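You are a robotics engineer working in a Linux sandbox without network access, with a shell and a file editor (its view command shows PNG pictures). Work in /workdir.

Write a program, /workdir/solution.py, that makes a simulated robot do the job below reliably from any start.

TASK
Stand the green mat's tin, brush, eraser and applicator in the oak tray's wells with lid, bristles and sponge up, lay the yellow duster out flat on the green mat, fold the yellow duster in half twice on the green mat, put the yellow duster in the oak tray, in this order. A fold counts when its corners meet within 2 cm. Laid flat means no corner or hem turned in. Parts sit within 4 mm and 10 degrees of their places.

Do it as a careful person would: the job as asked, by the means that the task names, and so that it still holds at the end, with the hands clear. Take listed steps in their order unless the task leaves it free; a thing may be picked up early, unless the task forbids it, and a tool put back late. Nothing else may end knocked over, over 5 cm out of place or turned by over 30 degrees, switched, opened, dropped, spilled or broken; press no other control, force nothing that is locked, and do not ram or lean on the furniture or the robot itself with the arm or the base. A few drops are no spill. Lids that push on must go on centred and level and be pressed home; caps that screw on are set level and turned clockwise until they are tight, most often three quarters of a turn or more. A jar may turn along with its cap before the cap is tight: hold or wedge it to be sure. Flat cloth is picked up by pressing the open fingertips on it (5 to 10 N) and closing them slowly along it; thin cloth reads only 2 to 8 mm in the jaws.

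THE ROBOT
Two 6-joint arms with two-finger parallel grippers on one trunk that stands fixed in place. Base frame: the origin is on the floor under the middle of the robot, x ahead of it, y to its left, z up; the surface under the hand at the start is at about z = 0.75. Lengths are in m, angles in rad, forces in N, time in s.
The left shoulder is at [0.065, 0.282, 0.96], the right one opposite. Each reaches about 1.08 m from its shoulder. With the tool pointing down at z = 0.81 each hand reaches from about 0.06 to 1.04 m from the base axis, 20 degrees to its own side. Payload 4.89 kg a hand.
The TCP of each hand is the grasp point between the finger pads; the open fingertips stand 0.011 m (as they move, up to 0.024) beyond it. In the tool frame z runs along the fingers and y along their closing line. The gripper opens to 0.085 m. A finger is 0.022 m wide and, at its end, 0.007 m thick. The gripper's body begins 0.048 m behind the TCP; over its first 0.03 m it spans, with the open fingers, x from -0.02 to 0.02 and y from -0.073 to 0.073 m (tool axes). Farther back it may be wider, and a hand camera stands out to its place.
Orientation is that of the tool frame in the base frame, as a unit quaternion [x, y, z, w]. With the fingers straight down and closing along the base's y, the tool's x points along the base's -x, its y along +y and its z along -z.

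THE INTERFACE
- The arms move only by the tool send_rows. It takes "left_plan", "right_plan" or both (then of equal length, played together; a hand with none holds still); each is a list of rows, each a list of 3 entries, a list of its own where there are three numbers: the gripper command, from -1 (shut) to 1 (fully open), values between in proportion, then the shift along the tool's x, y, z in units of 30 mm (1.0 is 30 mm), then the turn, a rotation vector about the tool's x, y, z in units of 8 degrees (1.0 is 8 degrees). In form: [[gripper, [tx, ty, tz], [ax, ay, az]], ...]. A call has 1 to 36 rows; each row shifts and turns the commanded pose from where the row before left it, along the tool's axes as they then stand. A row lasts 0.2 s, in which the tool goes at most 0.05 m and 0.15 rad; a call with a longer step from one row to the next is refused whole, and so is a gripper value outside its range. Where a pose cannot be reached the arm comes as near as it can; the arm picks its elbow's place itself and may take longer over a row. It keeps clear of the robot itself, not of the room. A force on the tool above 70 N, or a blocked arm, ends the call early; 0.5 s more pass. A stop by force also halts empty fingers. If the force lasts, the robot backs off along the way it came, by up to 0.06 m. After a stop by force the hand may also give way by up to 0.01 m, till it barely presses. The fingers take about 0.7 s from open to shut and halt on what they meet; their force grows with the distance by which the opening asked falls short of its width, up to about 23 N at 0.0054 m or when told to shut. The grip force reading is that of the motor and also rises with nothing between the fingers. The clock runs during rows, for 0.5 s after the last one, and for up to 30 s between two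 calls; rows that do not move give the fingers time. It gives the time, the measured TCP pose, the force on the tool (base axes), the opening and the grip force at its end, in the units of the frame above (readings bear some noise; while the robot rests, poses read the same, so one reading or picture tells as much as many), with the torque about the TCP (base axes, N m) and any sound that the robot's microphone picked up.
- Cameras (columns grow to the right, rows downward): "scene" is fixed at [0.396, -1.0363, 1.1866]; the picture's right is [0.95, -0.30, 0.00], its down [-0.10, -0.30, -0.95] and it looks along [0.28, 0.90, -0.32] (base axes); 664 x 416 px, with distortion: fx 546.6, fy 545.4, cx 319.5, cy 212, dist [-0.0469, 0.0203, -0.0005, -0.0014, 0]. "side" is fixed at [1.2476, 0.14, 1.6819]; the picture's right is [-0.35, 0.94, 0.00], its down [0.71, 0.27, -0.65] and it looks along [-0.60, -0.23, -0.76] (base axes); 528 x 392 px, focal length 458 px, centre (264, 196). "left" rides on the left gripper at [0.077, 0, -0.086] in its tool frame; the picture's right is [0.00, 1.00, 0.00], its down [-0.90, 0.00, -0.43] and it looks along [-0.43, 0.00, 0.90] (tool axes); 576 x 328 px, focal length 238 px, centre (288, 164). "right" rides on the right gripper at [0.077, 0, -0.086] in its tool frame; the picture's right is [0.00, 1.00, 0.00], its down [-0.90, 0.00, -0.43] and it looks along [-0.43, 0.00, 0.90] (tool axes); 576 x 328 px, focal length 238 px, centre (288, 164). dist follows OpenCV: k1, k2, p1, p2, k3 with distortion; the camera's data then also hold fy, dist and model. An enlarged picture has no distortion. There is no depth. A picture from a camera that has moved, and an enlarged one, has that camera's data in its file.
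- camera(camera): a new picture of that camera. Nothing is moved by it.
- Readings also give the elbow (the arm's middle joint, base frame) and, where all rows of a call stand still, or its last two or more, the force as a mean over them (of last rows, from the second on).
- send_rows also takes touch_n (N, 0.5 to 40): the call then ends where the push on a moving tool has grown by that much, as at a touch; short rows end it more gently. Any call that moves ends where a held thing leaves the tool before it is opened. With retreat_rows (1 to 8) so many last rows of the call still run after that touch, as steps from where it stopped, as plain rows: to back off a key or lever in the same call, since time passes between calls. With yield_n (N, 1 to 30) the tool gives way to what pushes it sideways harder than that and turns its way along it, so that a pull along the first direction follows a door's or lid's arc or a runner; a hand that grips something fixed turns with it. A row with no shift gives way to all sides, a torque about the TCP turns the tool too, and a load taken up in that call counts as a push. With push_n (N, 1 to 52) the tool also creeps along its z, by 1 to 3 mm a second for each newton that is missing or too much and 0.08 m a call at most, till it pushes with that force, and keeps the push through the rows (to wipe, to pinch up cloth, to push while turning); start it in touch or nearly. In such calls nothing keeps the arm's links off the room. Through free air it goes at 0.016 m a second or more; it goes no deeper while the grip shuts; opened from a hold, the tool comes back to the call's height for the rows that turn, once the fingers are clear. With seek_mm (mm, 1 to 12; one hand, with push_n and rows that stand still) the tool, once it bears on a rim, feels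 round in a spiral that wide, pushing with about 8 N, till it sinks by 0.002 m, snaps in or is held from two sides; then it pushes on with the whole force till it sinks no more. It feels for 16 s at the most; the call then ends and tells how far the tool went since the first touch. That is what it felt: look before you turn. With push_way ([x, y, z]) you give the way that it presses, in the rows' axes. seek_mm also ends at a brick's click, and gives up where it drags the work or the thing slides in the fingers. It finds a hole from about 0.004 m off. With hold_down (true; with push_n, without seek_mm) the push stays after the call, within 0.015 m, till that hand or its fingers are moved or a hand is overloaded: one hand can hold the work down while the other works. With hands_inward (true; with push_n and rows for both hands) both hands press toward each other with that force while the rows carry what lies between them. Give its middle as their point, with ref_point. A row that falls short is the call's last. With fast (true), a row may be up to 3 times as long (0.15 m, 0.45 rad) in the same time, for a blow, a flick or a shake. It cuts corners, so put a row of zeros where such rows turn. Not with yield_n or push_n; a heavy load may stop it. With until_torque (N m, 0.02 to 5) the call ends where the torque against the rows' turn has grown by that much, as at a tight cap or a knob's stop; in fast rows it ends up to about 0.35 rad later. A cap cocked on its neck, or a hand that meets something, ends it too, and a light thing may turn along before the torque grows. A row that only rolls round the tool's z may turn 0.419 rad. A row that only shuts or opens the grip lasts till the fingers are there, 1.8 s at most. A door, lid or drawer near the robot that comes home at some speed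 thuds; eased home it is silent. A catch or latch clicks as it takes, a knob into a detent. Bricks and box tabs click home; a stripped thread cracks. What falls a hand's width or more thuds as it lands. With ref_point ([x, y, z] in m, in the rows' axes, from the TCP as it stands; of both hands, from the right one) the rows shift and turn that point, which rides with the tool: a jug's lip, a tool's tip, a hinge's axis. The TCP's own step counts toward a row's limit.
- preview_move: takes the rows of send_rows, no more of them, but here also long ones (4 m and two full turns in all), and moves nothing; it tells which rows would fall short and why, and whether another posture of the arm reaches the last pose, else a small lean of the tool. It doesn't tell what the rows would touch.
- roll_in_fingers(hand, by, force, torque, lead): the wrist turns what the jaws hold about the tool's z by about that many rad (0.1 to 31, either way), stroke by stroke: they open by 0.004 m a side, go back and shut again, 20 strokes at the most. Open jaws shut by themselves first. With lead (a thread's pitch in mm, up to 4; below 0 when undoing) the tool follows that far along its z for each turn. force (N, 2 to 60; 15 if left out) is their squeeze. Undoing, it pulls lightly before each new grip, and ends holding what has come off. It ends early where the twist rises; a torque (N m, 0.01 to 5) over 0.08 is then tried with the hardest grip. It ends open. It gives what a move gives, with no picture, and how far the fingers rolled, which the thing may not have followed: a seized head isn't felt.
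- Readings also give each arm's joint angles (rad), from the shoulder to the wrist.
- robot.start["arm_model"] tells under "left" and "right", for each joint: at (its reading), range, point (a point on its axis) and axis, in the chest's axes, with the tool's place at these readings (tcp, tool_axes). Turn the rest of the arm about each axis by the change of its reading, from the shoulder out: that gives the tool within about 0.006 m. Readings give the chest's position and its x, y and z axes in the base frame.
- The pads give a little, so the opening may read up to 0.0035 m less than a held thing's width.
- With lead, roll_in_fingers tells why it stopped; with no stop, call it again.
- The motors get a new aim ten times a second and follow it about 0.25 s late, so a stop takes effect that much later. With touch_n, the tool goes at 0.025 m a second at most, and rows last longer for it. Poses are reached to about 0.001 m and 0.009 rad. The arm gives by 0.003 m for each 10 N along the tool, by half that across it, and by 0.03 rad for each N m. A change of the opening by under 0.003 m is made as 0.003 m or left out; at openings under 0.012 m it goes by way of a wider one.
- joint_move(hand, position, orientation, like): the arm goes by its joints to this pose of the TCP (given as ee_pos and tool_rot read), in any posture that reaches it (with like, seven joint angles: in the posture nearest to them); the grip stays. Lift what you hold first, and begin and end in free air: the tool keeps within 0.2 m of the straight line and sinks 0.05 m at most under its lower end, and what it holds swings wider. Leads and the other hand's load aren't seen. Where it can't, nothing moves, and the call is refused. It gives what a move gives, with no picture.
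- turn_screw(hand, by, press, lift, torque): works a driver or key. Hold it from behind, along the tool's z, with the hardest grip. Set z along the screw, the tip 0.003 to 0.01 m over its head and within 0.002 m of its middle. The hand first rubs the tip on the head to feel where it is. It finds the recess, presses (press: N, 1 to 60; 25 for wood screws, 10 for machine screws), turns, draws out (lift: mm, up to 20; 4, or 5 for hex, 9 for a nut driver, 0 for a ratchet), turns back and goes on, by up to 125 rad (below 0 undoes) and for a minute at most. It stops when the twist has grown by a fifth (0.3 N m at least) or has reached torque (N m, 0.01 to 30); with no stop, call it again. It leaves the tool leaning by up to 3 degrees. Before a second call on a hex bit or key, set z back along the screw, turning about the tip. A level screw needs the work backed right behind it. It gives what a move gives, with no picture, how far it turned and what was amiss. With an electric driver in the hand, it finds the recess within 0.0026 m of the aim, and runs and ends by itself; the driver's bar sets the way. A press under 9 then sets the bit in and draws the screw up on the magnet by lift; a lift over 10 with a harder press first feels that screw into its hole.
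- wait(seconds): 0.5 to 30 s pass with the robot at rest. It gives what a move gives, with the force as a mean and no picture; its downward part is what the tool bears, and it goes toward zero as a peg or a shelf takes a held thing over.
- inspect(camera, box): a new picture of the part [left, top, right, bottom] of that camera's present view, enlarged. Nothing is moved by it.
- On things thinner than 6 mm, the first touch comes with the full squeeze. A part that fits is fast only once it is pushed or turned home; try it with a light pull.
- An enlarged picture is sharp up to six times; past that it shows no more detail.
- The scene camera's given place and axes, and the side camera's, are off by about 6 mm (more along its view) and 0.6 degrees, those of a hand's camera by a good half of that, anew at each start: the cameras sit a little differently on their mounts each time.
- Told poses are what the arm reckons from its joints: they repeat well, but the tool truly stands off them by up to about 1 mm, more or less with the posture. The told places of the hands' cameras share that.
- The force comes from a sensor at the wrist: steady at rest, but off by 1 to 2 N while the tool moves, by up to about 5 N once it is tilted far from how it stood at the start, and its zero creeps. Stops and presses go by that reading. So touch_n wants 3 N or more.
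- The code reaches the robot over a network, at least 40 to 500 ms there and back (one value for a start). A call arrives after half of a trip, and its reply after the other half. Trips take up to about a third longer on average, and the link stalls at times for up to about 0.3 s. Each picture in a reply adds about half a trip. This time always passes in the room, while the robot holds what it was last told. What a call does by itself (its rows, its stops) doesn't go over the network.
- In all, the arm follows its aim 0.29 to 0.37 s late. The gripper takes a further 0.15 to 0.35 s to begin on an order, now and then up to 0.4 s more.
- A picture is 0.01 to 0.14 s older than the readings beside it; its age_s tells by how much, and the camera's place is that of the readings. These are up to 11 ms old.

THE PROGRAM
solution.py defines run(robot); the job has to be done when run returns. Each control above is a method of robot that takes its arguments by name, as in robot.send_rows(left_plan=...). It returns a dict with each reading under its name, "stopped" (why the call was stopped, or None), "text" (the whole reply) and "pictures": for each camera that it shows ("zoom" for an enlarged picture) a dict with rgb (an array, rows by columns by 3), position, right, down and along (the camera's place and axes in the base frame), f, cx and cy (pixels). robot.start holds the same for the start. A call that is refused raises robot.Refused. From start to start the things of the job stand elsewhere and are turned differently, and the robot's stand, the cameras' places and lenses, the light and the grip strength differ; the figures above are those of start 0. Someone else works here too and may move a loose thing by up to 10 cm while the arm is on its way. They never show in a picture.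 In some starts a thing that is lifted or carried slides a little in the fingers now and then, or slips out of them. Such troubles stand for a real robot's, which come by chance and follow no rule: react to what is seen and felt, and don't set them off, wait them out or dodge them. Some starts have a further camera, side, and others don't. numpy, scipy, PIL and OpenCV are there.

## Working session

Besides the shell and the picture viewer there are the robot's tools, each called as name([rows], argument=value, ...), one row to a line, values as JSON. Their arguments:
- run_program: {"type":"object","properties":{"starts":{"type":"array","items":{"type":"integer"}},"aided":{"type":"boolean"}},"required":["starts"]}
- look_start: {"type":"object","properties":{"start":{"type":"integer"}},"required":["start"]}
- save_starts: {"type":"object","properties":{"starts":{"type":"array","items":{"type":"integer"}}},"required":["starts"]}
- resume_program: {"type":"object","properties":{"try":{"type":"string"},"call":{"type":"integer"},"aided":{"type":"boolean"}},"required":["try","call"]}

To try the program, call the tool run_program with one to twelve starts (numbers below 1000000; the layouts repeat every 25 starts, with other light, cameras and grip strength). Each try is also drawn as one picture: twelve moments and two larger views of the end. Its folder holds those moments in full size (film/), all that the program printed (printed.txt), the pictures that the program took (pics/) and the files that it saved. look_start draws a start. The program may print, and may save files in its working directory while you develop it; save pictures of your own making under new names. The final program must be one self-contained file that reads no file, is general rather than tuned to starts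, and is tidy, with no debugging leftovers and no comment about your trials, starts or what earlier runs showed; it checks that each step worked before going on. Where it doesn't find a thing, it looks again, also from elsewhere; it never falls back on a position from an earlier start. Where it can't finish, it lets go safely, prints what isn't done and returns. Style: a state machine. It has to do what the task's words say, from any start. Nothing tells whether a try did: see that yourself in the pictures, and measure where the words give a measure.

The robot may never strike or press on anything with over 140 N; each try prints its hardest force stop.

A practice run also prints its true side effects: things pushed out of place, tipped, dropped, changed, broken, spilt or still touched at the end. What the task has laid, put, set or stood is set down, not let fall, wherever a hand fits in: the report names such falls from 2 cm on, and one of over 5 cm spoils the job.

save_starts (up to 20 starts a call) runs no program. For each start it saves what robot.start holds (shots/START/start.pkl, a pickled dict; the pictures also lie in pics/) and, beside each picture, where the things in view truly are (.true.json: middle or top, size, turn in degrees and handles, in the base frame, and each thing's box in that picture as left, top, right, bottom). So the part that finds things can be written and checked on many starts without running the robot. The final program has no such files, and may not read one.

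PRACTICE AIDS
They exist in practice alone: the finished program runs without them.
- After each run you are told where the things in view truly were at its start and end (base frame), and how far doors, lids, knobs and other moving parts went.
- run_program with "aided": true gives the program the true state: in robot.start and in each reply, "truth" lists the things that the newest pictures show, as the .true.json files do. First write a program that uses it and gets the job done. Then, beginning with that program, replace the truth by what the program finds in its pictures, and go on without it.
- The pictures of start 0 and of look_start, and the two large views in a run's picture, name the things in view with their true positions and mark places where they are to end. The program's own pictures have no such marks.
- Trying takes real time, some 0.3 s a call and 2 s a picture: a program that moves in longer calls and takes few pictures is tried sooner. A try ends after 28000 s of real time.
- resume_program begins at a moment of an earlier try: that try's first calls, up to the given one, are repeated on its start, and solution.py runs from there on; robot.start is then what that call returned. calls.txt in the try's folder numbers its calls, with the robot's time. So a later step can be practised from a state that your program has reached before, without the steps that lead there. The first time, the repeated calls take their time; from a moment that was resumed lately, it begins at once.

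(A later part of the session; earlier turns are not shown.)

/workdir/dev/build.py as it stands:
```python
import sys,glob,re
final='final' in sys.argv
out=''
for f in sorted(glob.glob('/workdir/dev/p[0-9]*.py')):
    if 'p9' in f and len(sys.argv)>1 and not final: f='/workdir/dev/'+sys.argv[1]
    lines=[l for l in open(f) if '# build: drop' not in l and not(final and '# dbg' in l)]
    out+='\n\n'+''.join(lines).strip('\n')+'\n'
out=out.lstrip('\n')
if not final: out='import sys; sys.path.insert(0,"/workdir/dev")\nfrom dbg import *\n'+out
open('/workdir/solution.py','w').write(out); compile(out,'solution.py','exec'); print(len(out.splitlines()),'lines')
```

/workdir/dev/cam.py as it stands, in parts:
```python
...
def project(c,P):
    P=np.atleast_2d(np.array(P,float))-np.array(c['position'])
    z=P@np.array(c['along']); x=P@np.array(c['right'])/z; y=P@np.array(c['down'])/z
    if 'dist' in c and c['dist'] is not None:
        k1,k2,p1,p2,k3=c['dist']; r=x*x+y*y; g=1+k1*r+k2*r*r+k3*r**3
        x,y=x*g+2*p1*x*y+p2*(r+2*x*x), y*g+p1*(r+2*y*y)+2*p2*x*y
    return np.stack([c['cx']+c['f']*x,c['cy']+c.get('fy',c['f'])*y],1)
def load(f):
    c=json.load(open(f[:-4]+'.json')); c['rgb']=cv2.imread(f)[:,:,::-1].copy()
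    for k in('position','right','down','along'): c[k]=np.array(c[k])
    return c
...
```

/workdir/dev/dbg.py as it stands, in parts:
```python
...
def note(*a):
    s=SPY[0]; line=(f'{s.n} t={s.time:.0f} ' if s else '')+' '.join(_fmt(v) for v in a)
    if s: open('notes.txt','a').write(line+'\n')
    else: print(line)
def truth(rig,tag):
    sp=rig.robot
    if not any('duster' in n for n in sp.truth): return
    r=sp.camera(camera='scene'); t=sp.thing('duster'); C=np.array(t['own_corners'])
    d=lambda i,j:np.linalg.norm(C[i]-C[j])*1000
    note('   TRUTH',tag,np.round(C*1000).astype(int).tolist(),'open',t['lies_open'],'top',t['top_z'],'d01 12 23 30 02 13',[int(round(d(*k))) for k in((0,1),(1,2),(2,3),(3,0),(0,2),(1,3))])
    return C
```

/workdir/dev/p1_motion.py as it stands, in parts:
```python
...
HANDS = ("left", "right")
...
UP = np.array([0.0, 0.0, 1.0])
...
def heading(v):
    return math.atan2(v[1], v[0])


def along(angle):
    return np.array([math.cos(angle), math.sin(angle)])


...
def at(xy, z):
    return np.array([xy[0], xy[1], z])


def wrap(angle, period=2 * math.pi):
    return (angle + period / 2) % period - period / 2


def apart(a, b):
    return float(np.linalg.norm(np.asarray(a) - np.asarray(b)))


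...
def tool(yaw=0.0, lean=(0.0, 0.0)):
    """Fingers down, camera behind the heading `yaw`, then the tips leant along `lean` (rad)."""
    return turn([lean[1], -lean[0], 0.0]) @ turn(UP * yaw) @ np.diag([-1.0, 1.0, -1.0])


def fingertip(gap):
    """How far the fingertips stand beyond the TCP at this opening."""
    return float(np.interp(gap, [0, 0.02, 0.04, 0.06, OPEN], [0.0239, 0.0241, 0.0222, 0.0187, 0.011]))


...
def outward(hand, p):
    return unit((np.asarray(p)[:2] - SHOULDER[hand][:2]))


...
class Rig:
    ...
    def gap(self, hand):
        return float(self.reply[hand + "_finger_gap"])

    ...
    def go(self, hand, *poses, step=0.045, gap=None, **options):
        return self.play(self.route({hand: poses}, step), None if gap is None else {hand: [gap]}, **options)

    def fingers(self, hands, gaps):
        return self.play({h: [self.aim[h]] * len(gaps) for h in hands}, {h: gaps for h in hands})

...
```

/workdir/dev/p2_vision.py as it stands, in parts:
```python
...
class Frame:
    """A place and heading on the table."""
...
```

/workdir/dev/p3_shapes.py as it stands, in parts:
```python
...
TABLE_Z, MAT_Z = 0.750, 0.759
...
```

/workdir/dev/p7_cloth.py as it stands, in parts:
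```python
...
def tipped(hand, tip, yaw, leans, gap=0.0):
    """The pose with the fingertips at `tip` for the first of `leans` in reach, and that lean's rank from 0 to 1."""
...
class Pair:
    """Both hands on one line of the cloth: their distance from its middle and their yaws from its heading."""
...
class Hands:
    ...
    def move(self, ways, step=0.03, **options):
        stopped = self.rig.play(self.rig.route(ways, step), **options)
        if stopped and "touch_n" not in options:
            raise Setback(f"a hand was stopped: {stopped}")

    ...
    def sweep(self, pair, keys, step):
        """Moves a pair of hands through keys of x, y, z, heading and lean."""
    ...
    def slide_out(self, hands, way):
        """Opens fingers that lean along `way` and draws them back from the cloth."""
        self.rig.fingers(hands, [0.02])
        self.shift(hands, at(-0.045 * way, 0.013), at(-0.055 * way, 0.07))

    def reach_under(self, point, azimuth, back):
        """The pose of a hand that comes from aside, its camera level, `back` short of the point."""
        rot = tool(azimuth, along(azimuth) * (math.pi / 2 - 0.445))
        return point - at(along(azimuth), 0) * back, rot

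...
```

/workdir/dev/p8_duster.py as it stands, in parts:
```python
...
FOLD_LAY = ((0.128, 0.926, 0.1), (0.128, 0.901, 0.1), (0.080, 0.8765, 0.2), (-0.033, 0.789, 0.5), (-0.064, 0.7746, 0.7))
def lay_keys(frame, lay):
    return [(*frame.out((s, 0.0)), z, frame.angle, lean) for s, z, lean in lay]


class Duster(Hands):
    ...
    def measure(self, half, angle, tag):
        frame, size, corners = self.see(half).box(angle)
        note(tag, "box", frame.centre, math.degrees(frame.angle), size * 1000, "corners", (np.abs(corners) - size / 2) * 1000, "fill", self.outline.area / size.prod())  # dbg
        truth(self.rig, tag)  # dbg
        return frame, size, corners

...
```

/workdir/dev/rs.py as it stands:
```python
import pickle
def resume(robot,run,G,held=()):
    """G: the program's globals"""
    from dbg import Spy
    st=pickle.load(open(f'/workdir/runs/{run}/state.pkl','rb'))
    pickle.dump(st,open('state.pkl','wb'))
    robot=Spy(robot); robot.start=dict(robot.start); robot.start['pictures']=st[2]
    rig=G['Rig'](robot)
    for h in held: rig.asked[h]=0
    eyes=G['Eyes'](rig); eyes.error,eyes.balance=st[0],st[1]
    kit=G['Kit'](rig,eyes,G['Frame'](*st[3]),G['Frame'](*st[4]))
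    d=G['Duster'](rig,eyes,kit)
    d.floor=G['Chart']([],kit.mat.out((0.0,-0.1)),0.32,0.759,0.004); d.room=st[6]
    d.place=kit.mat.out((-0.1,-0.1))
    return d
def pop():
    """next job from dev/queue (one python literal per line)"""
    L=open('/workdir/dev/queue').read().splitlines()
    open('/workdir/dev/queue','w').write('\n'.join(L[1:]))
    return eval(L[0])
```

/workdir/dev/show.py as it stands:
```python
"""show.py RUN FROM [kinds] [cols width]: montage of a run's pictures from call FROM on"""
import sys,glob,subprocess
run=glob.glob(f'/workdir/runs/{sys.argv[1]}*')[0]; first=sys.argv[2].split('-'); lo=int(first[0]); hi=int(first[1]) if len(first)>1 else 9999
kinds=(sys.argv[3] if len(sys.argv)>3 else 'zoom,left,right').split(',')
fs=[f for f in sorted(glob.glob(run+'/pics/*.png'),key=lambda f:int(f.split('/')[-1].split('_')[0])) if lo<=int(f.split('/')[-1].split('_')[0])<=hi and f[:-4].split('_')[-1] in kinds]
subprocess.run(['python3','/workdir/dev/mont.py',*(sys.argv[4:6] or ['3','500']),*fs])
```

```bash
cd /workdir/dev; cat p5_kit.py; nproc; cat ../runs/050_start20/notes.txt; tail -5 ../runs/050_start20/calls.txt
```

```text
from p4_eyes import *  # build: drop


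# ---------------------------------------------------------------- stowing the kit

class Grip:
    """A hand's hold on an item: the tool's yaw from the item's heading, and the TCP's height over its foot."""

    def __init__(self, hand, item, twist, width):
        self.hand, self.item, self.twist, self.width = hand, item, twist, width
        self.rise = item.tips + fingertip(width)

    def pose(self, frame, foot):
        return at(frame.centre, foot + self.rise), tool(frame.angle + self.twist)

    def opening(self):
        return min(OPEN, self.width + 0.011)


class Kit:
    """Finds the tin, brush, eraser and applicator and stands them in their wells."""

    def __init__(self, rig, eyes, mat, tray):
        self.rig, self.eyes, self.mat, self.tray = rig, eyes, mat, tray
        self.calibrated = set()
        self.stowed = set()
        self.places = {}            # likely frames of each item that is not in its well, the best first
        self.ground = None

    def well(self, name):
        well = ITEMS[name].well
        return Frame(self.tray.out(well.centre), self.tray.angle + well.angle)

    def wells_middle(self):
        return at(self.tray.out((-0.09, 0.0)), BLOCK_Z)

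    def survey(self, shift=(0.0, 0.0)):
        """Looks over the mat's near side and notes where the tray and the loose items seem to be."""
        middle = self.mat.out((-0.13, 0.18)) + shift
        pictures = self.eyes.overview({"left": middle + (-0.02, 0.02)})
        tray = spot_tray(pictures)
        if tray and apart(tray.out((-0.09, 0.0)), self.wells_middle()[:2]) > 0.008:
            self.tray = tray
        self.ground = Chart(pictures, middle, np.array([0.3, 0.42]), MAT_Z + 0.01, 0.004)
        for name in ITEMS.keys() - self.stowed:
            shape = ITEMS[name].shape
            chart = Chart(pictures, middle, np.array([0.3, 0.42]), shape.z, 0.002)
            ranked = [(score - 5 * max(0.0, MAT.beyond(self.mat.into(frame.centre)) - 0.01)
                       - 0.2 * (TRAY.beyond(self.tray.into(frame.centre)) < 0), frame)
                      for score, frame in shape.matches(chart, 0.008, 12)]
            self.places[name] = [frame for score, frame in sorted(ranked, key=lambda m: -m[0])[:3] if score > 0.3]

    def measure(self, hand, name, near, foot=MAT_Z):
        """Looks straight down on an item; gives its exact frame and the picture, or None for the frame."""
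        shape = ITEMS[name].shape
        z = shape.z + foot - MAT_Z
        for _ in range(3):
            picture = self.eyes.peer(hand, at(near, z), 0.22, shape.size[0] / 2 + 0.035)
            found = shape.matches(Chart([picture], near, 0.1, z, 0.001), 0.005, 4)
            if not found or found[0][0] < 0.55:
                break
            edge = shape.edge + [0, 0, foot - MAT_Z, 0, 0]
            frame, rise, share = fit_edges([picture], [found[0][1]], edge, shape.contrast, [0.0], 0.02)
            note("measure", name, hand, found[0][0], frame.centre * 1000, math.degrees(frame.angle), rise * 1000, share)  # dbg
            if apart(frame.centre, near) > 0.012:
                near = frame.centre
            elif share > 0.55 and abs(rise[0]) < 0.02:
                return frame, picture
            else:
                break
        return None, picture

    def hand_for(self, name, place):
        def strain(hand):
            return max(posture(hand, at(xy, 0.82), tool())[0] for xy in (place, self.well(name).centre))
        return "left" if strain("left") < max(MAX_SPAN - 0.02, strain("right")) else "right"

    def refit_tray(self, hand):
        if hand not in self.calibrated:
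            self.tray = self.eyes.calibrate(hand, self.tray)
            self.calibrated.add(hand)
        picture = self.eyes.peer(hand, self.wells_middle(), 0.22, 0.1)
        tray, _, share = fit_tray([picture], self.tray, 0.012)
        note("tray", hand, tray.centre * 1000, tray.angle, share)  # dbg
        if share < 0.2:
            raise Setback("the tray is not where it was")
        self.tray = tray

    def choose_grip(self, hand, name, frame, picture):
        """The grip that leaves the fingers most room, and the frames of the item before and after."""
        item, well = ITEMS[name], self.well(name)
        chart = Chart([picture], frame.centre, 0.08, MAT_Z + 0.02, 0.001)
        clutter = chart.seen & ~chart.bare & (item.shape.beyond(frame.into(chart.xy)) > 0.004)
        room = ndimage.distance_transform_edt(~clutter) * chart.cell
        grip = Grip(hand, item, 0.0, item.shape.size[-1])
        pads = np.array([(x, side * (grip.opening() / 2 + y))
                         for x in (-0.011, 0, 0.011) for y in (0.002, 0.01) for side in (-1, 1)])

        def roll(angle):
            return abs(wrap(angle - heading(outward(hand, frame.centre))))

        def merit(angle):
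            return min(0.006, chart.value(room, Frame(frame.centre, angle).out(pads)).min()) - 0.0005 * roll(angle)

        steps = 18 if item.shape.round else 2
        start = max(frame.angle + np.arange(steps) * 2 * math.pi / steps, key=merit)
        square = self.tray.angle if item.shape.round else well.angle
        end = min((square, square + math.pi), key=lambda angle: abs(wrap(angle - start)) + roll(angle))
        return grip, Frame(frame.centre, start), Frame(well.centre, end)

    def holding(self, grip):
        return abs(self.rig.gap(grip.hand) + 0.001 - grip.width) < 0.0045

    def still_there(self, hand, item, frame, foot):
        """Whether the item is seen at its place from close over it."""
        top = at(frame.centre, foot + item.height)
        picture = self.eyes.look(hand, top, item.shape.size[0] / 2 + 0.02)
        seeming = picture.ground(picture.pixels(at(frame.centre, foot)), top[2])[:2] - frame.centre
        found = item.shape.matches(Chart([picture], top, 0.08, top[2], 0.001), 0.005, 12, seeming)
        note("before taking", [(s, (f.centre - frame.centre) * 1000) for s, f in found[:1]])  # dbg
        slack = 0.005 + 0.1 * item.shape.size[0]
        return any(score > 0.45 and apart(match.centre, frame.centre) < slack for score, match in found)

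    def take(self, grip, frame, foot):
        rig, hand = self.rig, grip.hand
        top = foot + grip.item.height - grip.item.tips
        self.eyes.travel({hand: grip.pose(frame, top + 0.03)}, grip.opening())
        if not self.still_there(hand, grip.item, frame, foot):
            raise Setback("it has been moved")
        rig.settle(hand, grip.pose(frame, top + 0.01))
        if self.lower(grip, foot, 0.004, 6) > foot + 0.003:
            raise Setback("the fingers met something on the way down")
        rig.fingers([hand], [0.0, 0.0])
        note("took", rig.gap(hand), rig.force(hand))  # dbg
        if not self.holding(grip):
            self.let_go(grip)
            raise Setback("the fingers did not close on it")

    def carry(self, name, grip, start, goal):
        """Carries the item no higher than the things along its way demand."""
        way = np.linspace(start.centre, goal.centre, 30)
        others = [(other, self.well(other)) for other in self.stowed]
        others += [(other, frames[0]) for other, frames in self.places.items()
                   if frames and other != name and other not in self.stowed]
        margin = max(grip.item.shape.size[0] / 2, grip.width / 2 + 0.01) + 0.012
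        z = max([BLOCK_Z + 0.006] + [FLOOR_Z + ITEMS[other].height for other, frame in others
                            if ITEMS[other].shape.beyond(frame.into(way)).min() < margin]) + 0.013
        stopped = self.rig.go(grip.hand, *[grip.pose(start, z)] * 3, grip.pose(goal, z), step=0.02)
        note("carried", z, stopped, self.rig.gap(grip.hand))  # dbg
        if not self.holding(grip):
            raise Setback("it slipped out of the fingers")
        if stopped:
            self.rig.go(grip.hand, (self.rig.aim[grip.hand][0] + 0.02 * UP, self.rig.aim[grip.hand][1]),
                        grip.pose(goal, z + 0.02), step=0.02)

    def lower(self, grip, foot, step=0.0015, touch_n=4):
        """Lowers the hand until it bears on something; gives the height of the item's foot."""
        p, rot = self.rig.aim[grip.hand]
        drop = self.rig.pose(grip.hand)[0][2] - grip.rise - foot
        self.rig.go(grip.hand, (p - drop * UP, rot), step=step, touch_n=touch_n)
        return self.rig.pose(grip.hand)[0][2] - grip.rise

    def let_go(self, grip):
        rig, hand = self.rig, grip.hand
        rig.fingers([hand], [max(rig.gap(hand), grip.width) + 0.008] * 2)
        p, rot = rig.aim[hand]
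        rig.go(hand, (p + 0.06 * UP, rot), step=0.015)

    def set_aside(self, name, grip, start):
        """Stands the item on the nearest free part of the mat."""
        room = ndimage.distance_transform_edt(self.ground.green) * self.ground.cell
        need = max(grip.item.shape.size[0] / 2 + 0.012, grip.width / 2 + 0.02)
        cost = np.linalg.norm(self.ground.xy - start.centre, axis=-1) + 30 * np.maximum(0, need - room)
        spot = Frame(self.ground.place(np.unravel_index(cost.argmin(), cost.shape)), start.angle)
        self.carry(name, grip, start, spot)
        self.lower(grip, MAT_Z - 0.025)
        self.let_go(grip)

    def insert(self, grip, goal):
        """Lowers the item into its well, feeling for it if it lands on the rim; tells whether it is in."""
        rig, hand = self.rig, grip.hand
        picture = self.eyes.look(hand)  # dbg
        tray, _, share = fit_tray([picture], self.tray, 0.006)  # dbg
        note("hover tray", (tray.out(grip.item.well.centre) - goal.centre) * 1000, share)  # dbg
        rig.settle(hand, grip.pose(goal, BLOCK_Z + 0.012))
        first = foot = self.lower(grip, FLOOR_Z - 0.003)
        note("lowered", foot, rig.force(hand), (rig.pose(hand)[0][:2] - goal.centre) * 1000)  # dbg
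        if foot > FLOOR_Z + 0.002:
            feel = {"seek_mm": 3} if foot > BLOCK_Z - 0.004 else {"yield_n": 1.5}
            rig.play({hand: [rig.aim[hand]] * 8}, push_n=7, **feel)
            foot = rig.pose(hand)[0][2] - grip.rise
            note("sought", feel, foot, rig.reply["stopped"], (rig.pose(hand)[0][:2] - goal.centre) * 1000)  # dbg
        return foot < BLOCK_Z - 0.006 or foot < first - 0.007

    def seated(self, hand, name):
        """Whether the item is seen to stand in its well, the right way up."""
        shape = ITEMS[name].shape
        z = shape.z + FLOOR_Z - MAT_Z
        picture = self.eyes.peer(hand, at(self.well(name).centre, z), 0.22, 0.09)
        tray, _, share = fit_tray([picture], self.tray, 0.012)
        self.tray = tray if share > 0.15 else self.tray
        well = self.well(name)
        frame, rise, share = fit_edges([picture], [well], shape.edge + [0, 0, FLOOR_Z - MAT_Z, 0, 0],
                                       shape.contrast, [0.0], 0.02)
        chart = Chart([picture], well.centre, 0.06, z, 0.001)
        filled = getattr(chart, shape.colour)[shape.beyond(well.into(chart.xy)) < -0.002].mean()
        note("seated", name, (frame.centre - well.centre) * 1000, np.array(rise) * 1000, share, filled)  # dbg
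        return filled > 0.6 and share > 0.5 and apart(frame.centre, well.centre) < 0.003 and abs(rise[0]) < 0.008

    def stow(self, name):
        """One try at taking an item from where it stands to its well."""
        for place in self.places[name]:
            hand = self.hand_for(name, place.centre)
            if place is self.places[name][0] or hand not in self.calibrated:
                self.refit_tray(hand)
            outside = MAT.beyond(self.mat.into(place.centre))
            foot = (TABLE_Z if outside > 0.003 else MAT_Z) + ITEMS[name].stand
            frame, picture = self.measure(hand, name, place.centre, foot)
            if frame:
                break
        else:
            raise Setback("it was not found")
        grip, start, goal = self.choose_grip(hand, name, frame, picture)
        self.take(grip, start, foot)
        if MAT.beyond(self.mat.into(start.centre)) > -0.006:
            self.set_aside(name, grip, start)
            raise Setback("it had to be stood level on the mat first")
        self.carry(name, grip, start, goal)
        if not self.insert(grip, goal):
            grip.rise += min(0.015, self.rig.pose(hand)[0][2] - grip.rise - FLOOR_Z)
            self.set_aside(name, grip, goal)
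            raise Setback("it did not go into its well")
        self.let_go(grip)
        if not self.seated(hand, name):
            raise Setback("it does not stand in its well")
        self.stowed.add(name)
2
19 t=286 pinched [[left 0.002 7.9 0.12] [right 0.002 6.1 0]]
22 t=294    TRUTH hang [[604 -400 791] [895 -425 795] [903 -429 792] [612 -426 796]] open 0.13 top 0.935 d01 12 23 30 02 13 [292 9 291 28 300 283]
31 t=314 strip box [0.7512 -0.2832] -1.483 [299.1 149.2] corners [[1.922 -9.052] [1.924 -8.574] [-6.984 -0.06902] [-4.693 1.5]] fill 0.9955
32 t=314    TRUTH strip [[599 -347 761] [894 -354 768] [902 -354 769] [610 -346 768]] open 0.52 top 0.774 d01 12 23 30 02 13 [295 8 292 13 303 284]
142 309.9 s inspect
143 311.1 s send_rows
144 313.6 s send_rows
145 313.7 s inspect
146 314.1 s camera
```

```bash
cd /workdir/dev; sed -n 128,147p ../runs/050_start20/calls.txt; sed -n 20,30p ../runs/050_start20/log.txt | cut -c1-330; cat ../runs/050_start20/pics/$(ls ../runs/050_start20/pics | grep scene.json | tail -1); cat mont.py cam.py
```

```text
128 270.6 s send_rows
129 272.0 s send_rows
130 273.3 s send_rows
131 278.2 s send_rows
132 279.8 s send_rows
133 285.8 s send_rows
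134 292.5 s send_rows
135 294.1 s wait
136 294.3 s camera
137 300.0 s send_rows
138 302.3 s send_rows
139 304.5 s send_rows
140 305.5 s send_rows
141 309.8 s send_rows
142 309.9 s inspect
143 311.1 s send_rows
144 313.6 s send_rows
145 313.7 s inspect
146 314.1 s camera
20 send_rows {'left_plan': 29, 'right_plan': 29} real=36.7 stopped=None time=292.5 left_ee_pos=[0.6265, -0.399, 0.9436] left_wrist_force=[0.1, -0.7, 1.1] left_finger_gap=0.002 left_finger_force=24.8 right_ee_pos=[0.8859, -0.4127, 0.9454] right_wrist_force=[0.1, 0.9, -0.7] right_finger_gap=0.002 right_finger_force=24.8
21 wait {'seconds': 1} real=5.2 stopped=None time=294.1 left_ee_pos=[0.6266, -0.3989, 0.9438] left_wrist_force=[0.2, -0.5, 1.2] left_mean force=[0.16, -0.67, 1.2] left_finger_gap=0.002 left_finger_force=24.6 right_ee_pos=[0.8857, -0.4126, 0.9453] right_wrist_force=[-0.2, 0.8, 0.0] right_mean force=[0.06, 0.74, 0.02] right_finger
22 camera {'camera': 'scene'} real=1.5 stopped=None taken=
23 send_rows {'left_plan': 19, 'right_plan': 19} real=31.0 stopped=None time=300.0 left_ee_pos=[0.6276, -0.2044, 0.8109] left_wrist_force=[-1.8, -2.7, 34.5] left_finger_gap=0.002 left_finger_force=24.7 right_ee_pos=[0.886, -0.2087, 0.7891] right_wrist_force=[1.0, 1.4, 0.7] right_finger_gap=0.002 right_finger_force=24.6
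24 send_rows {'left_plan': 1, 'right_plan': 1} real=11.9 stopped=None time=302.3 left_ee_pos=[0.6264, -0.2056, 0.7905] left_wrist_force=[-0.8, -0.9, 1.1] left_mean force=[-1.22, -1.36, 11.64] left_finger_gap=0.02 left_finger_force=0.1 right_ee_pos=[0.8861, -0.2079, 0.7892] right_wrist_force=[-0.1, 1.3, 0.6] right_mean force=[0.0
25 send_rows {'left_plan': 6, 'right_plan': 6} real=6.0 stopped=None time=304.5 left_ee_pos=[0.6273, -0.1505, 0.8603] left_wrist_force=[-0.4, -1.1, 1.1] left_finger_gap=0.02 left_finger_force=0.1 right_ee_pos=[0.8858, -0.1539, 0.8591] right_wrist_force=[0.2, 1.2, 0.1] right_finger_gap=0.02 right_finger_force=0.0
26 send_rows {'left_plan': 1, 'right_plan': 1} real=1.2 stopped=None time=305.5 left_ee_pos=[0.6275, -0.1505, 0.8999] left_wrist_force=[-0.8, -0.4, 0.8] left_finger_gap=0.02 left_finger_force=0.1 right_ee_pos=[0.8845, -0.1546, 0.8711] right_wrist_force=[-0.3, 0.9, 0.1] right_finger_gap=0.02 right_finger_force=0.1 right hand out 
27 send_rows {'left_plan': 17, 'right_plan': 17} real=4.0 stopped=None time=309.8 left_ee_pos=[0.4195, 0.4194, 1.0797] left_wrist_force=[0.4, -1.1, 0.8] left_mean force=[-0.02, -0.17, 0.59] left_finger_gap=0.02 left_finger_force=0.1 right_ee_pos=[0.8037, -0.3189, 1.1058] right_wrist_force=[-0.2, 0.9, 0.6] right_mean force=[-0.19
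28 inspect {'camera': 'right', 'box': [113, 5, 462, 204]} real=0.7 stopped=None 1.65 times; it has an f, cx and cy of its own=
29 send_rows {'right_plan': 1} real=1.7 stopped=None time=311.1 left_ee_pos=[0.4196, 0.4195, 1.0797] left_wrist_force=[0.4, -1.0, 0.6] left_mean force=[0.38, -1.1, 0.45] left_finger_gap=0.02 left_finger_force=0.0 right_ee_pos=[0.8037, -0.3188, 1.1057] right_wrist_force=[0.1, 0.8, 0.7] right_mean force=[0.06, 0.7, 0.59] right_fin
30 send_rows {'right_plan': 8} real=2.4 stopped=None time=313.6 left_ee_pos=[0.4195, 0.4196, 1.0797] left_wrist_force=[0.9, 0.1, 0.3] left_mean force=[0.63, -0.11, 0.38] left_finger_gap=0.02 left_finger_force=0.1 right_ee_pos=[0.7611, -0.3401, 1.1971] right_wrist_force=[0.4, -0.2, 0.9] right_mean force=[0.05, -0.19, 0.45] right_
{"position": [1.3494, -0.8038, 1.2968], "right": [0.6473, 0.7622, 0.0], "down": [0.3878, -0.3294, -0.8609], "along": [-0.6561, 0.5573, -0.5088], "f": 409.8, "cx": 319.5, "cy": 212.0, "fy": 408.9, "dist": [-0.0469, 0.0203, -0.0005, -0.0014, 0], "model": "radial", "age_s": 0.023}import sys, cv2, numpy as np, os
def mont(files,out,cols=3,w=None):
    ims=[]
    for f in files:
        im=cv2.imread(f) if isinstance(f,str) else f
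        if w: im=cv2.resize(im,(w,int(im.shape[0]*w/im.shape[1])),interpolation=cv2.INTER_AREA if w<im.shape[1] else cv2.INTER_CUBIC)
        if isinstance(f,str): cv2.putText(im,os.path.basename(f)[:-4],(3,14),0,0.5,(255,0,255),1)
        ims.append(im)
    H=max(i.shape[0] for i in ims); W=max(i.shape[1] for i in ims)
    rows=(len(ims)+cols-1)//cols
    M=np.zeros((rows*H,cols*W,3),np.uint8)
    for k,i in enumerate(ims): M[k//cols*H:k//cols*H+i.shape[0],k%cols*W:k%cols*W+i.shape[1]]=i
    cv2.imwrite(out,M)
if __name__=='__main__':
    mont(sys.argv[3:],'/tmp/m.png',int(sys.argv[1]),int(sys.argv[2]) or None)
import numpy as np, json, cv2
def project(c,P):
    P=np.atleast_2d(np.array(P,float))-np.array(c['position'])
    z=P@np.array(c['along']); x=P@np.array(c['right'])/z; y=P@np.array(c['down'])/z
    if 'dist' in c and c['dist'] is not None:
        k1,k2,p1,p2,k3=c['dist']; r=x*x+y*y; g=1+k1*r+k2*r*r+k3*r**3
        x,y=x*g+2*p1*x*y+p2*(r+2*x*x), y*g+p1*(r+2*y*y)+2*p2*x*y
    return np.stack([c['cx']+c['f']*x,c['cy']+c.get('fy',c['f'])*y],1)
def load(f):
    c=json.load(open(f[:-4]+'.json')); c['rgb']=cv2.imread(f)[:,:,::-1].copy()
    for k in('position','right','down','along'): c[k]=np.array(c[k])
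    return c
def ortho(c,x0,x1,y0,y1,z,res):
    xs=np.arange(x0,x1,res); ys=np.arange(y0,y1,res)
    X,Y=np.meshgrid(xs,ys,indexing='ij')
    uv=project(c,np.stack([X.ravel(),Y.ravel(),np.full(X.size,z)],1)).astype(np.float32)-0.5
    return cv2.remap(c['rgb'],uv[:,0].reshape(X.shape),uv[:,1].reshape(X.shape),cv2.INTER_CUBIC)
```

```bash
cd /workdir/dev; cat > e6.py <<'EOF'
from rs import resume,pop
def zoomscene(d,point,half):
    import json,glob
    c=json.load(open(sorted(glob.glob('/workdir/runs/050_start20/pics/*scene.json'))[-1]))
    from cam import project
    u,v=project(c,point)[0]; s=c['f']*half/apart(point,c['position'])
    return d.rig.robot.inspect(camera='scene',box=[int(u-1.5*s),int(v-s),int(u+1.5*s),int(v+s)])
def run(robot):
    d=resume(robot,'038_start20',globals(),held=HANDS); rig=d.rig; mat=d.kit.mat
    strip=Frame(mat.out((-0.04,-0.10)),mat.angle+math.pi/2)
    lay=[(-s,z,-l) for s,z,l in FOLD_LAY]
    twists={h:wrap(heading(-rig.aim[h][1][:,0])-strip.angle) for h in HANDS}
    twists={h:math.copysign(math.pi/2,t) for h,t in twists.items()}
    note('twists',list(twists.values()))
    pair=Pair(0.131,twists)
    keys=lay_keys(strip,lay)
    d.sweep(pair,[(keys[0][0],keys[0][1]+0.05,*keys[0][2:]),keys[0]],0.02)
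    rig.robot.wait(seconds=1)
    d.sweep(pair,keys,0.015)
    d.slide_out(['right'],-strip.axes[0])
    truth(rig,'laid')
    p,rot=rig.aim['left']; C=p+rot[:,2]*fingertip(0); yaw=strip.angle+twists['left']
    note('C',C)
    view=d.reach_under(at(C[:2]+(0,-0.11),0.88),0.0,0.17)
    rig.go('right',(at(rig.aim['right'][0][:2]+(0,-0.15),0.95),rig.aim['right'][1]),(at(C[:2]+(-0.12,-0.2),0.98),tool(0,(0.5,0))),view,gap=0.07)
    for dx,dy,h,lean in ((.01,-.03,.08,.5),(.02,-.07,.14,.35),(.02,-.10,.19,.25),(.02,-.10,.23,.25),(.02,-.10,.28,.25),(.02,-.10,.37,.25)):
        pose=tipped('left',at(C[:2]+(dx,dy),MAT_Z+h),yaw,[(0,-lean)])[0]
        d.move({'left':[pose]*3},0.015)
        rig.robot.camera(camera='right'); zoomscene(d,at(C[:2]+(0.1,-0.08),0.88),0.2)
        truth(rig,'h %.2f'%h)
EOF
python3 build.py e6.py
```

```text
1352 lines
```

resume_program(try="050_start20", call=136, aided=true)

```text
start 20: the program ran to its end; ended at 326 s after 31 calls; force stops 0; side effects: polishing cloth is still touched; picture: runs/051_start20/film.png
truly, at the start (base frame, m): red dubbin tin middle [0.654, 0.109, 0.773], turned -142.0 degrees; goat-hair buffing brush middle [0.611, -0.043, 0.779], turned -93.0 degrees; sponge-tipped applicator middle [0.642, -0.142, 0.794], turned -90.0 degrees; suede eraser middle [0.589, -0.167, 0.781], turned -71.0 degrees; yellow duster middle [0.697, 0.272, 0.767], its own corners [[0.594, 0.292, 0.767], [0.609, 0.218, 0.76], [0.791, 0.275, 0.751], [0.755, 0.376, 0.759]], 28% lying open; green mat top [0.8, -0.36, 0.759], turned 180.0 degrees; oak tray top [0.908, -0.025, 0.765], turned 180.0 degrees; green mat middle [0.8, -0.24, 0.754], turned -90.0 degrees; steel applicator holder middle [0.642, -0.142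, 0.766], turned -90.0 degrees; canvas white lid middle [0.9, 0.26, 0.764], turned -105.0 degrees; canvas white tin middle [0.9, 0.26, 0.758], turned -105.0 degrees; oak valet tray middle [0.862, -0.025, 0.774], turned -90.0 degrees; black polish dauber middle [0.912, 0.38, 0.764], turned 10.0 degrees; black polish lid middle [0.91, 0.16, 0.764], turned -80.0 degrees; black polish tin middle [0.91, 0.16, 0.758], turned -80.0 degrees; white-bristled dauber middle [0.913, 0.44, 0.764], turned 5.0 degrees
truly, at the end (base frame, m): red dubbin tin middle [0.654, 0.109, 0.773], turned -142.0 degrees; goat-hair buffing brush middle [0.611, -0.043, 0.779], turned -93.0 degrees; sponge-tipped applicator middle [0.642, -0.142, 0.794], turned -90.0 degrees; suede eraser middle [0.584, -0.152, 0.781], turned -81.0 degrees; yellow duster middle [0.729, -0.353, 0.819], its own corners [[0.61, -0.321, 0.808], [0.863, -0.39, 0.767], [0.871, -0.388, 0.767], [0.602, -0.351, 0.812]], 29% lying open; green mat top [0.8, -0.36, 0.759], turned 180.0 degrees; oak tray top [0.908, -0.025, 0.765], turned 180.0 degrees; steel applicator holder middle [0.642, -0.142, 0.766], turned -90.0 degrees; green mat middle [0.8, -0.24, 0.754], turned -90.0 degrees; beige rag middle [0.742, -0.719, 0.767], its own corners [[0.753, -0.725, 0.753], [0.825, -0.766, 0.753], [0.674, -0.822, 0.757], [0.67, -0.679, 0.753]], 38% lying open; oak valet tray middle [0.862, -0.025, 0.774], turned -90.0 degrees
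truly, parts that move: brown carton right bottom flap turns from 90 (shut) to 0 (open) degrees: -0 at the start, -0 to -0 on the way, -0 at the end; brown carton back bottom flap turns from 90 (shut) to 0 (open) degrees: 0 at the start, 0 to 0 on the way, 0 at the end
```

```bash
cd /workdir/dev; cat ../runs/051_start20/notes.txt; ls ../runs/051_start20/pics | grep png | tail -22; python3 show.py 051 170 zoom,right 4 480
```

```text
0 t=294 twists [-1.571 -1.571]
6 t=307    TRUTH laid [[602 -404 760] [898 -402 768] [905 -401 770] [613 -402 767]] open 0.52 top 0.783 d01 12 23 30 02 13 [296 7 292 13 303 285]
6 t=307 C [0.6253 -0.2712 0.7746]
11 t=314    TRUTH h 0.08 [[601 -403 761] [898 -402 768] [905 -402 769] [614 -404 765]] open 0.46 top 0.85 d01 12 23 30 02 13 [297 7 291 14 304 284]
15 t=318    TRUTH h 0.14 [[621 -338 766] [895 -397 766] [903 -395 766] [621 -360 771]] open 0.33 top 0.911 d01 12 23 30 02 13 [280 8 284 23 288 277]
19 t=320    TRUTH h 0.19 [[615 -332 789] [881 -394 765] [889 -391 766] [612 -358 792]] open 0.3 top 0.931 d01 12 23 30 02 13 [274 9 280 26 281 273]
23 t=322    TRUTH h 0.23 [[613 -330 793] [878 -393 765] [886 -391 765] [609 -357 796]] open 0.3 top 0.934 d01 12 23 30 02 13 [274 8 281 27 281 273]
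27 t=324    TRUTH h 0.28 [[611 -325 801] [870 -392 765] [878 -390 766] [605 -354 804]] open 0.29 top 0.94 d01 12 23 30 02 13 [270 8 278 30 277 271]
31 t=326    TRUTH h 0.37 [[609 -322 808] [863 -390 767] [871 -387 767] [602 -351 812]] open 0.29 top 0.946 d01 12 23 30 02 13 [266 9 275 30 273 268]
169_scene.png
175_scene.png
178_right.png
179_zoom.png
180_scene.png
182_right.png
183_zoom.png
184_scene.png
186_right.png
187_zoom.png
188_scene.png
190_right.png
191_zoom.png
192_scene.png
194_right.png
195_zoom.png
196_scene.png
198_right.png
199_zoom.png
200_scene.png
```

View /tmp/m.png

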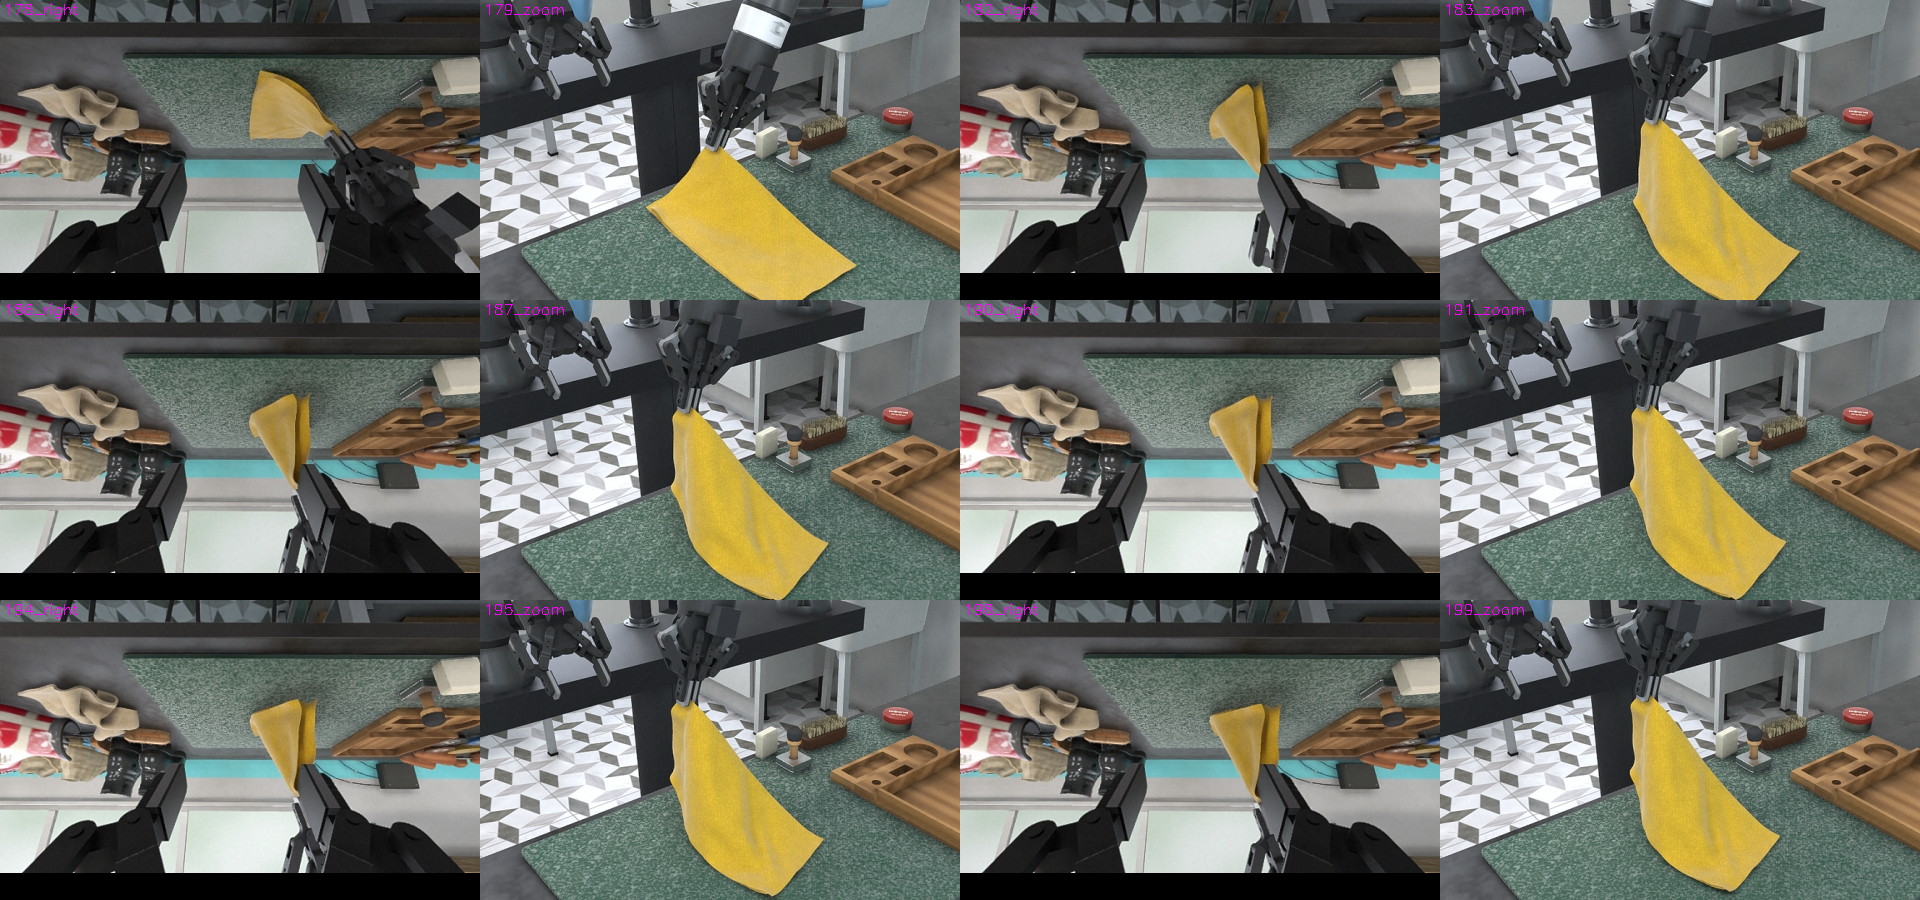

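```bash
cd /workdir/dev
cat > e7.py <<'EOF'
from rs import resume,pop
def zoomscene(d,point,half):
    import json,glob
    c=json.load(open(sorted(glob.glob('/workdir/runs/050_start20/pics/*scene.json'))[-1]))
    from cam import project
    u,v=project(c,point)[0]; s=c['f']*half/apart(point,c['position'])
    return d.rig.robot.inspect(camera='scene',box=[int(u-1.5*s),int(v-s),int(u+1.5*s),int(v+s)])
def leant(hand,tip,yaw,lean):
    return tipped(hand,tip,yaw,[np.array(lean)+t*outward(hand,tip) for t in np.arange(0,1.2,0.02)])[0]
def run(robot):
    d=resume(robot,'038_start20',globals(),held=['left']); rig=d.rig; mat=d.kit.mat
    p,rot=rig.aim['left']; C=p+rot[:,2]*fingertip(0); yaw=mat.angle
    top=at(C[:2]+(0.02,-0.07),MAT_Z+0.23); D=top+(-0.025,0,-0.137)
    view=d.reach_under(D+0.022*UP,0.0,0.12)
    rig.go('right',(at(rig.aim['right'][0][:2]+(0,-0.15),0.95),rig.aim['right'][1]),(at(C[:2]+(-0.12,-0.2),0.98),tool(0,(0.5,0))),view,gap=0.07)
    d.move({'left':[leant('left',at(C[:2]+(.01,-.03),MAT_Z+.08),yaw,(0,-.5)),leant('left',at(C[:2]+(.02,-.06),MAT_Z+.14),yaw,(0,-.35))]+[leant('left',top,yaw,(0,-.2))]*4},0.015)
    note('top',top,'D',D,rig.pose('left')[1][:,2])
    rig.robot.camera(camera='right'); T=truth(rig,'flag')
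    D=(T[0]+T[3])/2
    d.move({'right':[d.reach_under(D+0.022*UP,0.0,0.05),d.reach_under(D+0.022*UP,0.0,0.0),d.reach_under(D+0.022*UP,0.0,0.0)]},0.02)
    rig.robot.camera(camera='right')
    rig.fingers(['right'],[0.0]); note('gap',rig.gap('right'))
    rig.robot.camera(camera='right'); zoomscene(d,D,0.1); truth(rig,'clamped')
    tips={h:rig.pose(h)[0]+rig.pose(h)[1][:,2]*fingertip(0) for h in HANDS}
    span=apart(*tips.values()); note('tips',tips['left'],tips['right'],span)
    x0,y0=mat.out((-0.18,-0.035))
    def poses(u,h,lean):
        return {'left':leant('left',np.array([x0+u-0.013,y0,MAT_Z+h]),yaw,(0,-0.7)),
                'right':leant('right',np.array([x0+u,y0-0.12,MAT_Z+h]),yaw+math.pi/2,(lean,0))}
    def through(keys,step):
        P=[poses(*k) for k in keys]
        d.move({h:[p[h] for p in P] for h in HANDS},step)
    through([(0,0.33,0.4),(-0.05,0.33,0.4)],0.015)
    rig.robot.wait(seconds=1)
    zoomscene(d,np.array([x0,y0-0.06,0.92]),0.2); truth(rig,'hang')
    through([(-0.05,0.275,0.4),(0,0.25,0.4),(0.14,0.125,0.4)],0.015)
    zoomscene(d,np.array([x0+0.07,y0-0.06,0.82]),0.13); truth(rig,'far')
    through([(0.10,0.108,0.5),(0.06,0.082,0.6)],0.015)
    zoomscene(d,np.array([x0+0.07,y0-0.06,0.82]),0.13); truth(rig,'hover'); rig.robot.camera(camera='left'); rig.robot.camera(camera='right')
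    through([(0.035,0.045,0.7),(0.025,0.018,0.7)],0.01)
    zoomscene(d,np.array([x0+0.07,y0-0.06,0.80]),0.11); truth(rig,'down')
    rig.fingers(HANDS,[0.02])
    ways={'left':along(-math.pi/2),'right':along(0)}
    d.move({h:[(rig.aim[h][0]+s,rig.aim[h][1]) for s in (at(-0.04*ways[h],0.02),at(-0.045*ways[h],0.08))] for h in HANDS},0.02)
    zoomscene(d,np.array([x0+0.07,y0-0.06,0.78]),0.11)
    d.place=np.array([x0+0.074,y0-0.06])
    d.measure(0.11,0,'stack')
EOF
python3 build.py e7.py
```

```text
1369 lines
```

resume_program(try="051_start20", call=142, aided=true)

```text
start 20: the program ran to its end; ended at 357 s after 35 calls; force stops 0; side effects: none; picture: runs/052_start20/film.png
truly, at the start (base frame, m): red dubbin tin middle [0.654, 0.109, 0.773], turned -142.0 degrees; goat-hair buffing brush middle [0.611, -0.043, 0.779], turned -93.0 degrees; sponge-tipped applicator middle [0.642, -0.142, 0.794], turned -90.0 degrees; suede eraser middle [0.589, -0.167, 0.781], turned -71.0 degrees; yellow duster middle [0.697, 0.272, 0.767], its own corners [[0.594, 0.292, 0.767], [0.609, 0.218, 0.76], [0.791, 0.275, 0.751], [0.755, 0.376, 0.759]], 28% lying open; green mat top [0.8, -0.36, 0.759], turned 180.0 degrees; oak tray top [0.908, -0.025, 0.765], turned 180.0 degrees; green mat middle [0.8, -0.24, 0.754], turned -90.0 degrees; steel applicator holder middle [0.642, -0.142, 0.766], turned -90.0 degrees; canvas white lid middle [0.9, 0.26, 0.764], turned -105.0 degrees; canvas white tin middle [0.9, 0.26, 0.758], turned -105.0 degrees; oak valet tray middle [0.862, -0.025, 0.774], turned -90.0 degrees; black polish dauber middle [0.912, 0.38, 0.764], turned 10.0 degrees; black polish lid middle [0.91, 0.16, 0.764], turned -80.0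 degrees; black polish tin middle [0.91, 0.16, 0.758], turned -80.0 degrees; white-bristled dauber middle [0.913, 0.44, 0.764], turned 5.0 degrees
truly, at the end (base frame, m): red dubbin tin middle [0.654, 0.109, 0.773], turned -142.0 degrees; goat-hair buffing brush middle [0.611, -0.043, 0.779], turned -93.0 degrees; sponge-tipped applicator middle [0.646, -0.134, 0.796], turned -87.0 degrees; suede eraser middle [0.584, -0.152, 0.781], turned -81.0 degrees; yellow duster middle [0.675, -0.336, 0.765], its own corners [[0.614, -0.405, 0.76], [0.598, -0.392, 0.76], [0.598, -0.39, 0.76], [0.613, -0.403, 0.776]], 26% lying open; green mat top [0.8, -0.36, 0.759], turned 180.0 degrees; oak tray top [0.908, -0.025, 0.765], turned 180.0 degrees; green mat middle [0.8, -0.24, 0.754], turned -90.0 degrees; steel applicator holder middle [0.642, -0.142, 0.766], turned -90.0 degrees; oak valet tray middle [0.862, -0.025, 0.774], turned -90.0 degrees
```

```bash
cd /workdir/dev; cat ../runs/052_start20/notes.txt; python3 show.py 052 176 zoom,right,left 4 480
```

```text
2 t=317 top [0.6451 -0.341 0.989] D [0.6201 -0.341 0.852] [0.1342 -0.3592 -0.9235]
4 t=317    TRUTH flag [[637 -296 868] [795 -363 767] [802 -359 767] [600 -330 879]] open 0.21 top 1.001 d01 12 23 30 02 13 [199 8 233 51 203 227]
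7 t=323 gap 0.0024
10 t=323    TRUTH clamped [[627 -312 868] [794 -364 767] [802 -359 768] [606 -314 877]] open 0.19 top 1.001 d01 12 23 30 02 13 [202 9 229 23 207 223]
10 t=323 tips [0.6453 -0.3415 0.9901] [0.6406 -0.3129 0.8847] 0.1094
14 t=330    TRUTH hang [[563 -409 1092] [566 -396 833] [584 -388 826] [555 -404 1114]] open 0.07 top 1.117 d01 12 23 30 02 13 [259 21 290 24 268 281]
17 t=336    TRUTH far [[754 -408 887] [598 -391 760] [598 -390 760] [746 -403 910]] open 0.28 top 0.913 d01 12 23 30 02 13 [202 1 211 25 202 211]
20 t=339    TRUTH hover [[674 -409 843] [598 -391 760] [598 -390 760] [661 -404 864]] open 0.25 top 0.867 d01 12 23 30 02 13 [114 1 122 25 114 122]
25 t=342    TRUTH down [[639 -410 779] [598 -391 760] [598 -390 760] [625 -405 798]] open 0.25 top 0.801 d01 12 23 30 02 13 [49 1 49 24 49 49]
34 t=357 stack box [0.675 -0.3335] -3.387 [146.2 152.7] corners [[0.8428 -14.04] [-2.141 -3.663] [-5.216 -1.6] [1.671 -12.66]] fill 0.9876
35 t=357    TRUTH stack [[614 -405 760] [598 -392 760] [598 -390 760] [613 -403 776]] open 0.26 top 0.78 d01 12 23 30 02 13 [21 2 25 16 22 25]
```

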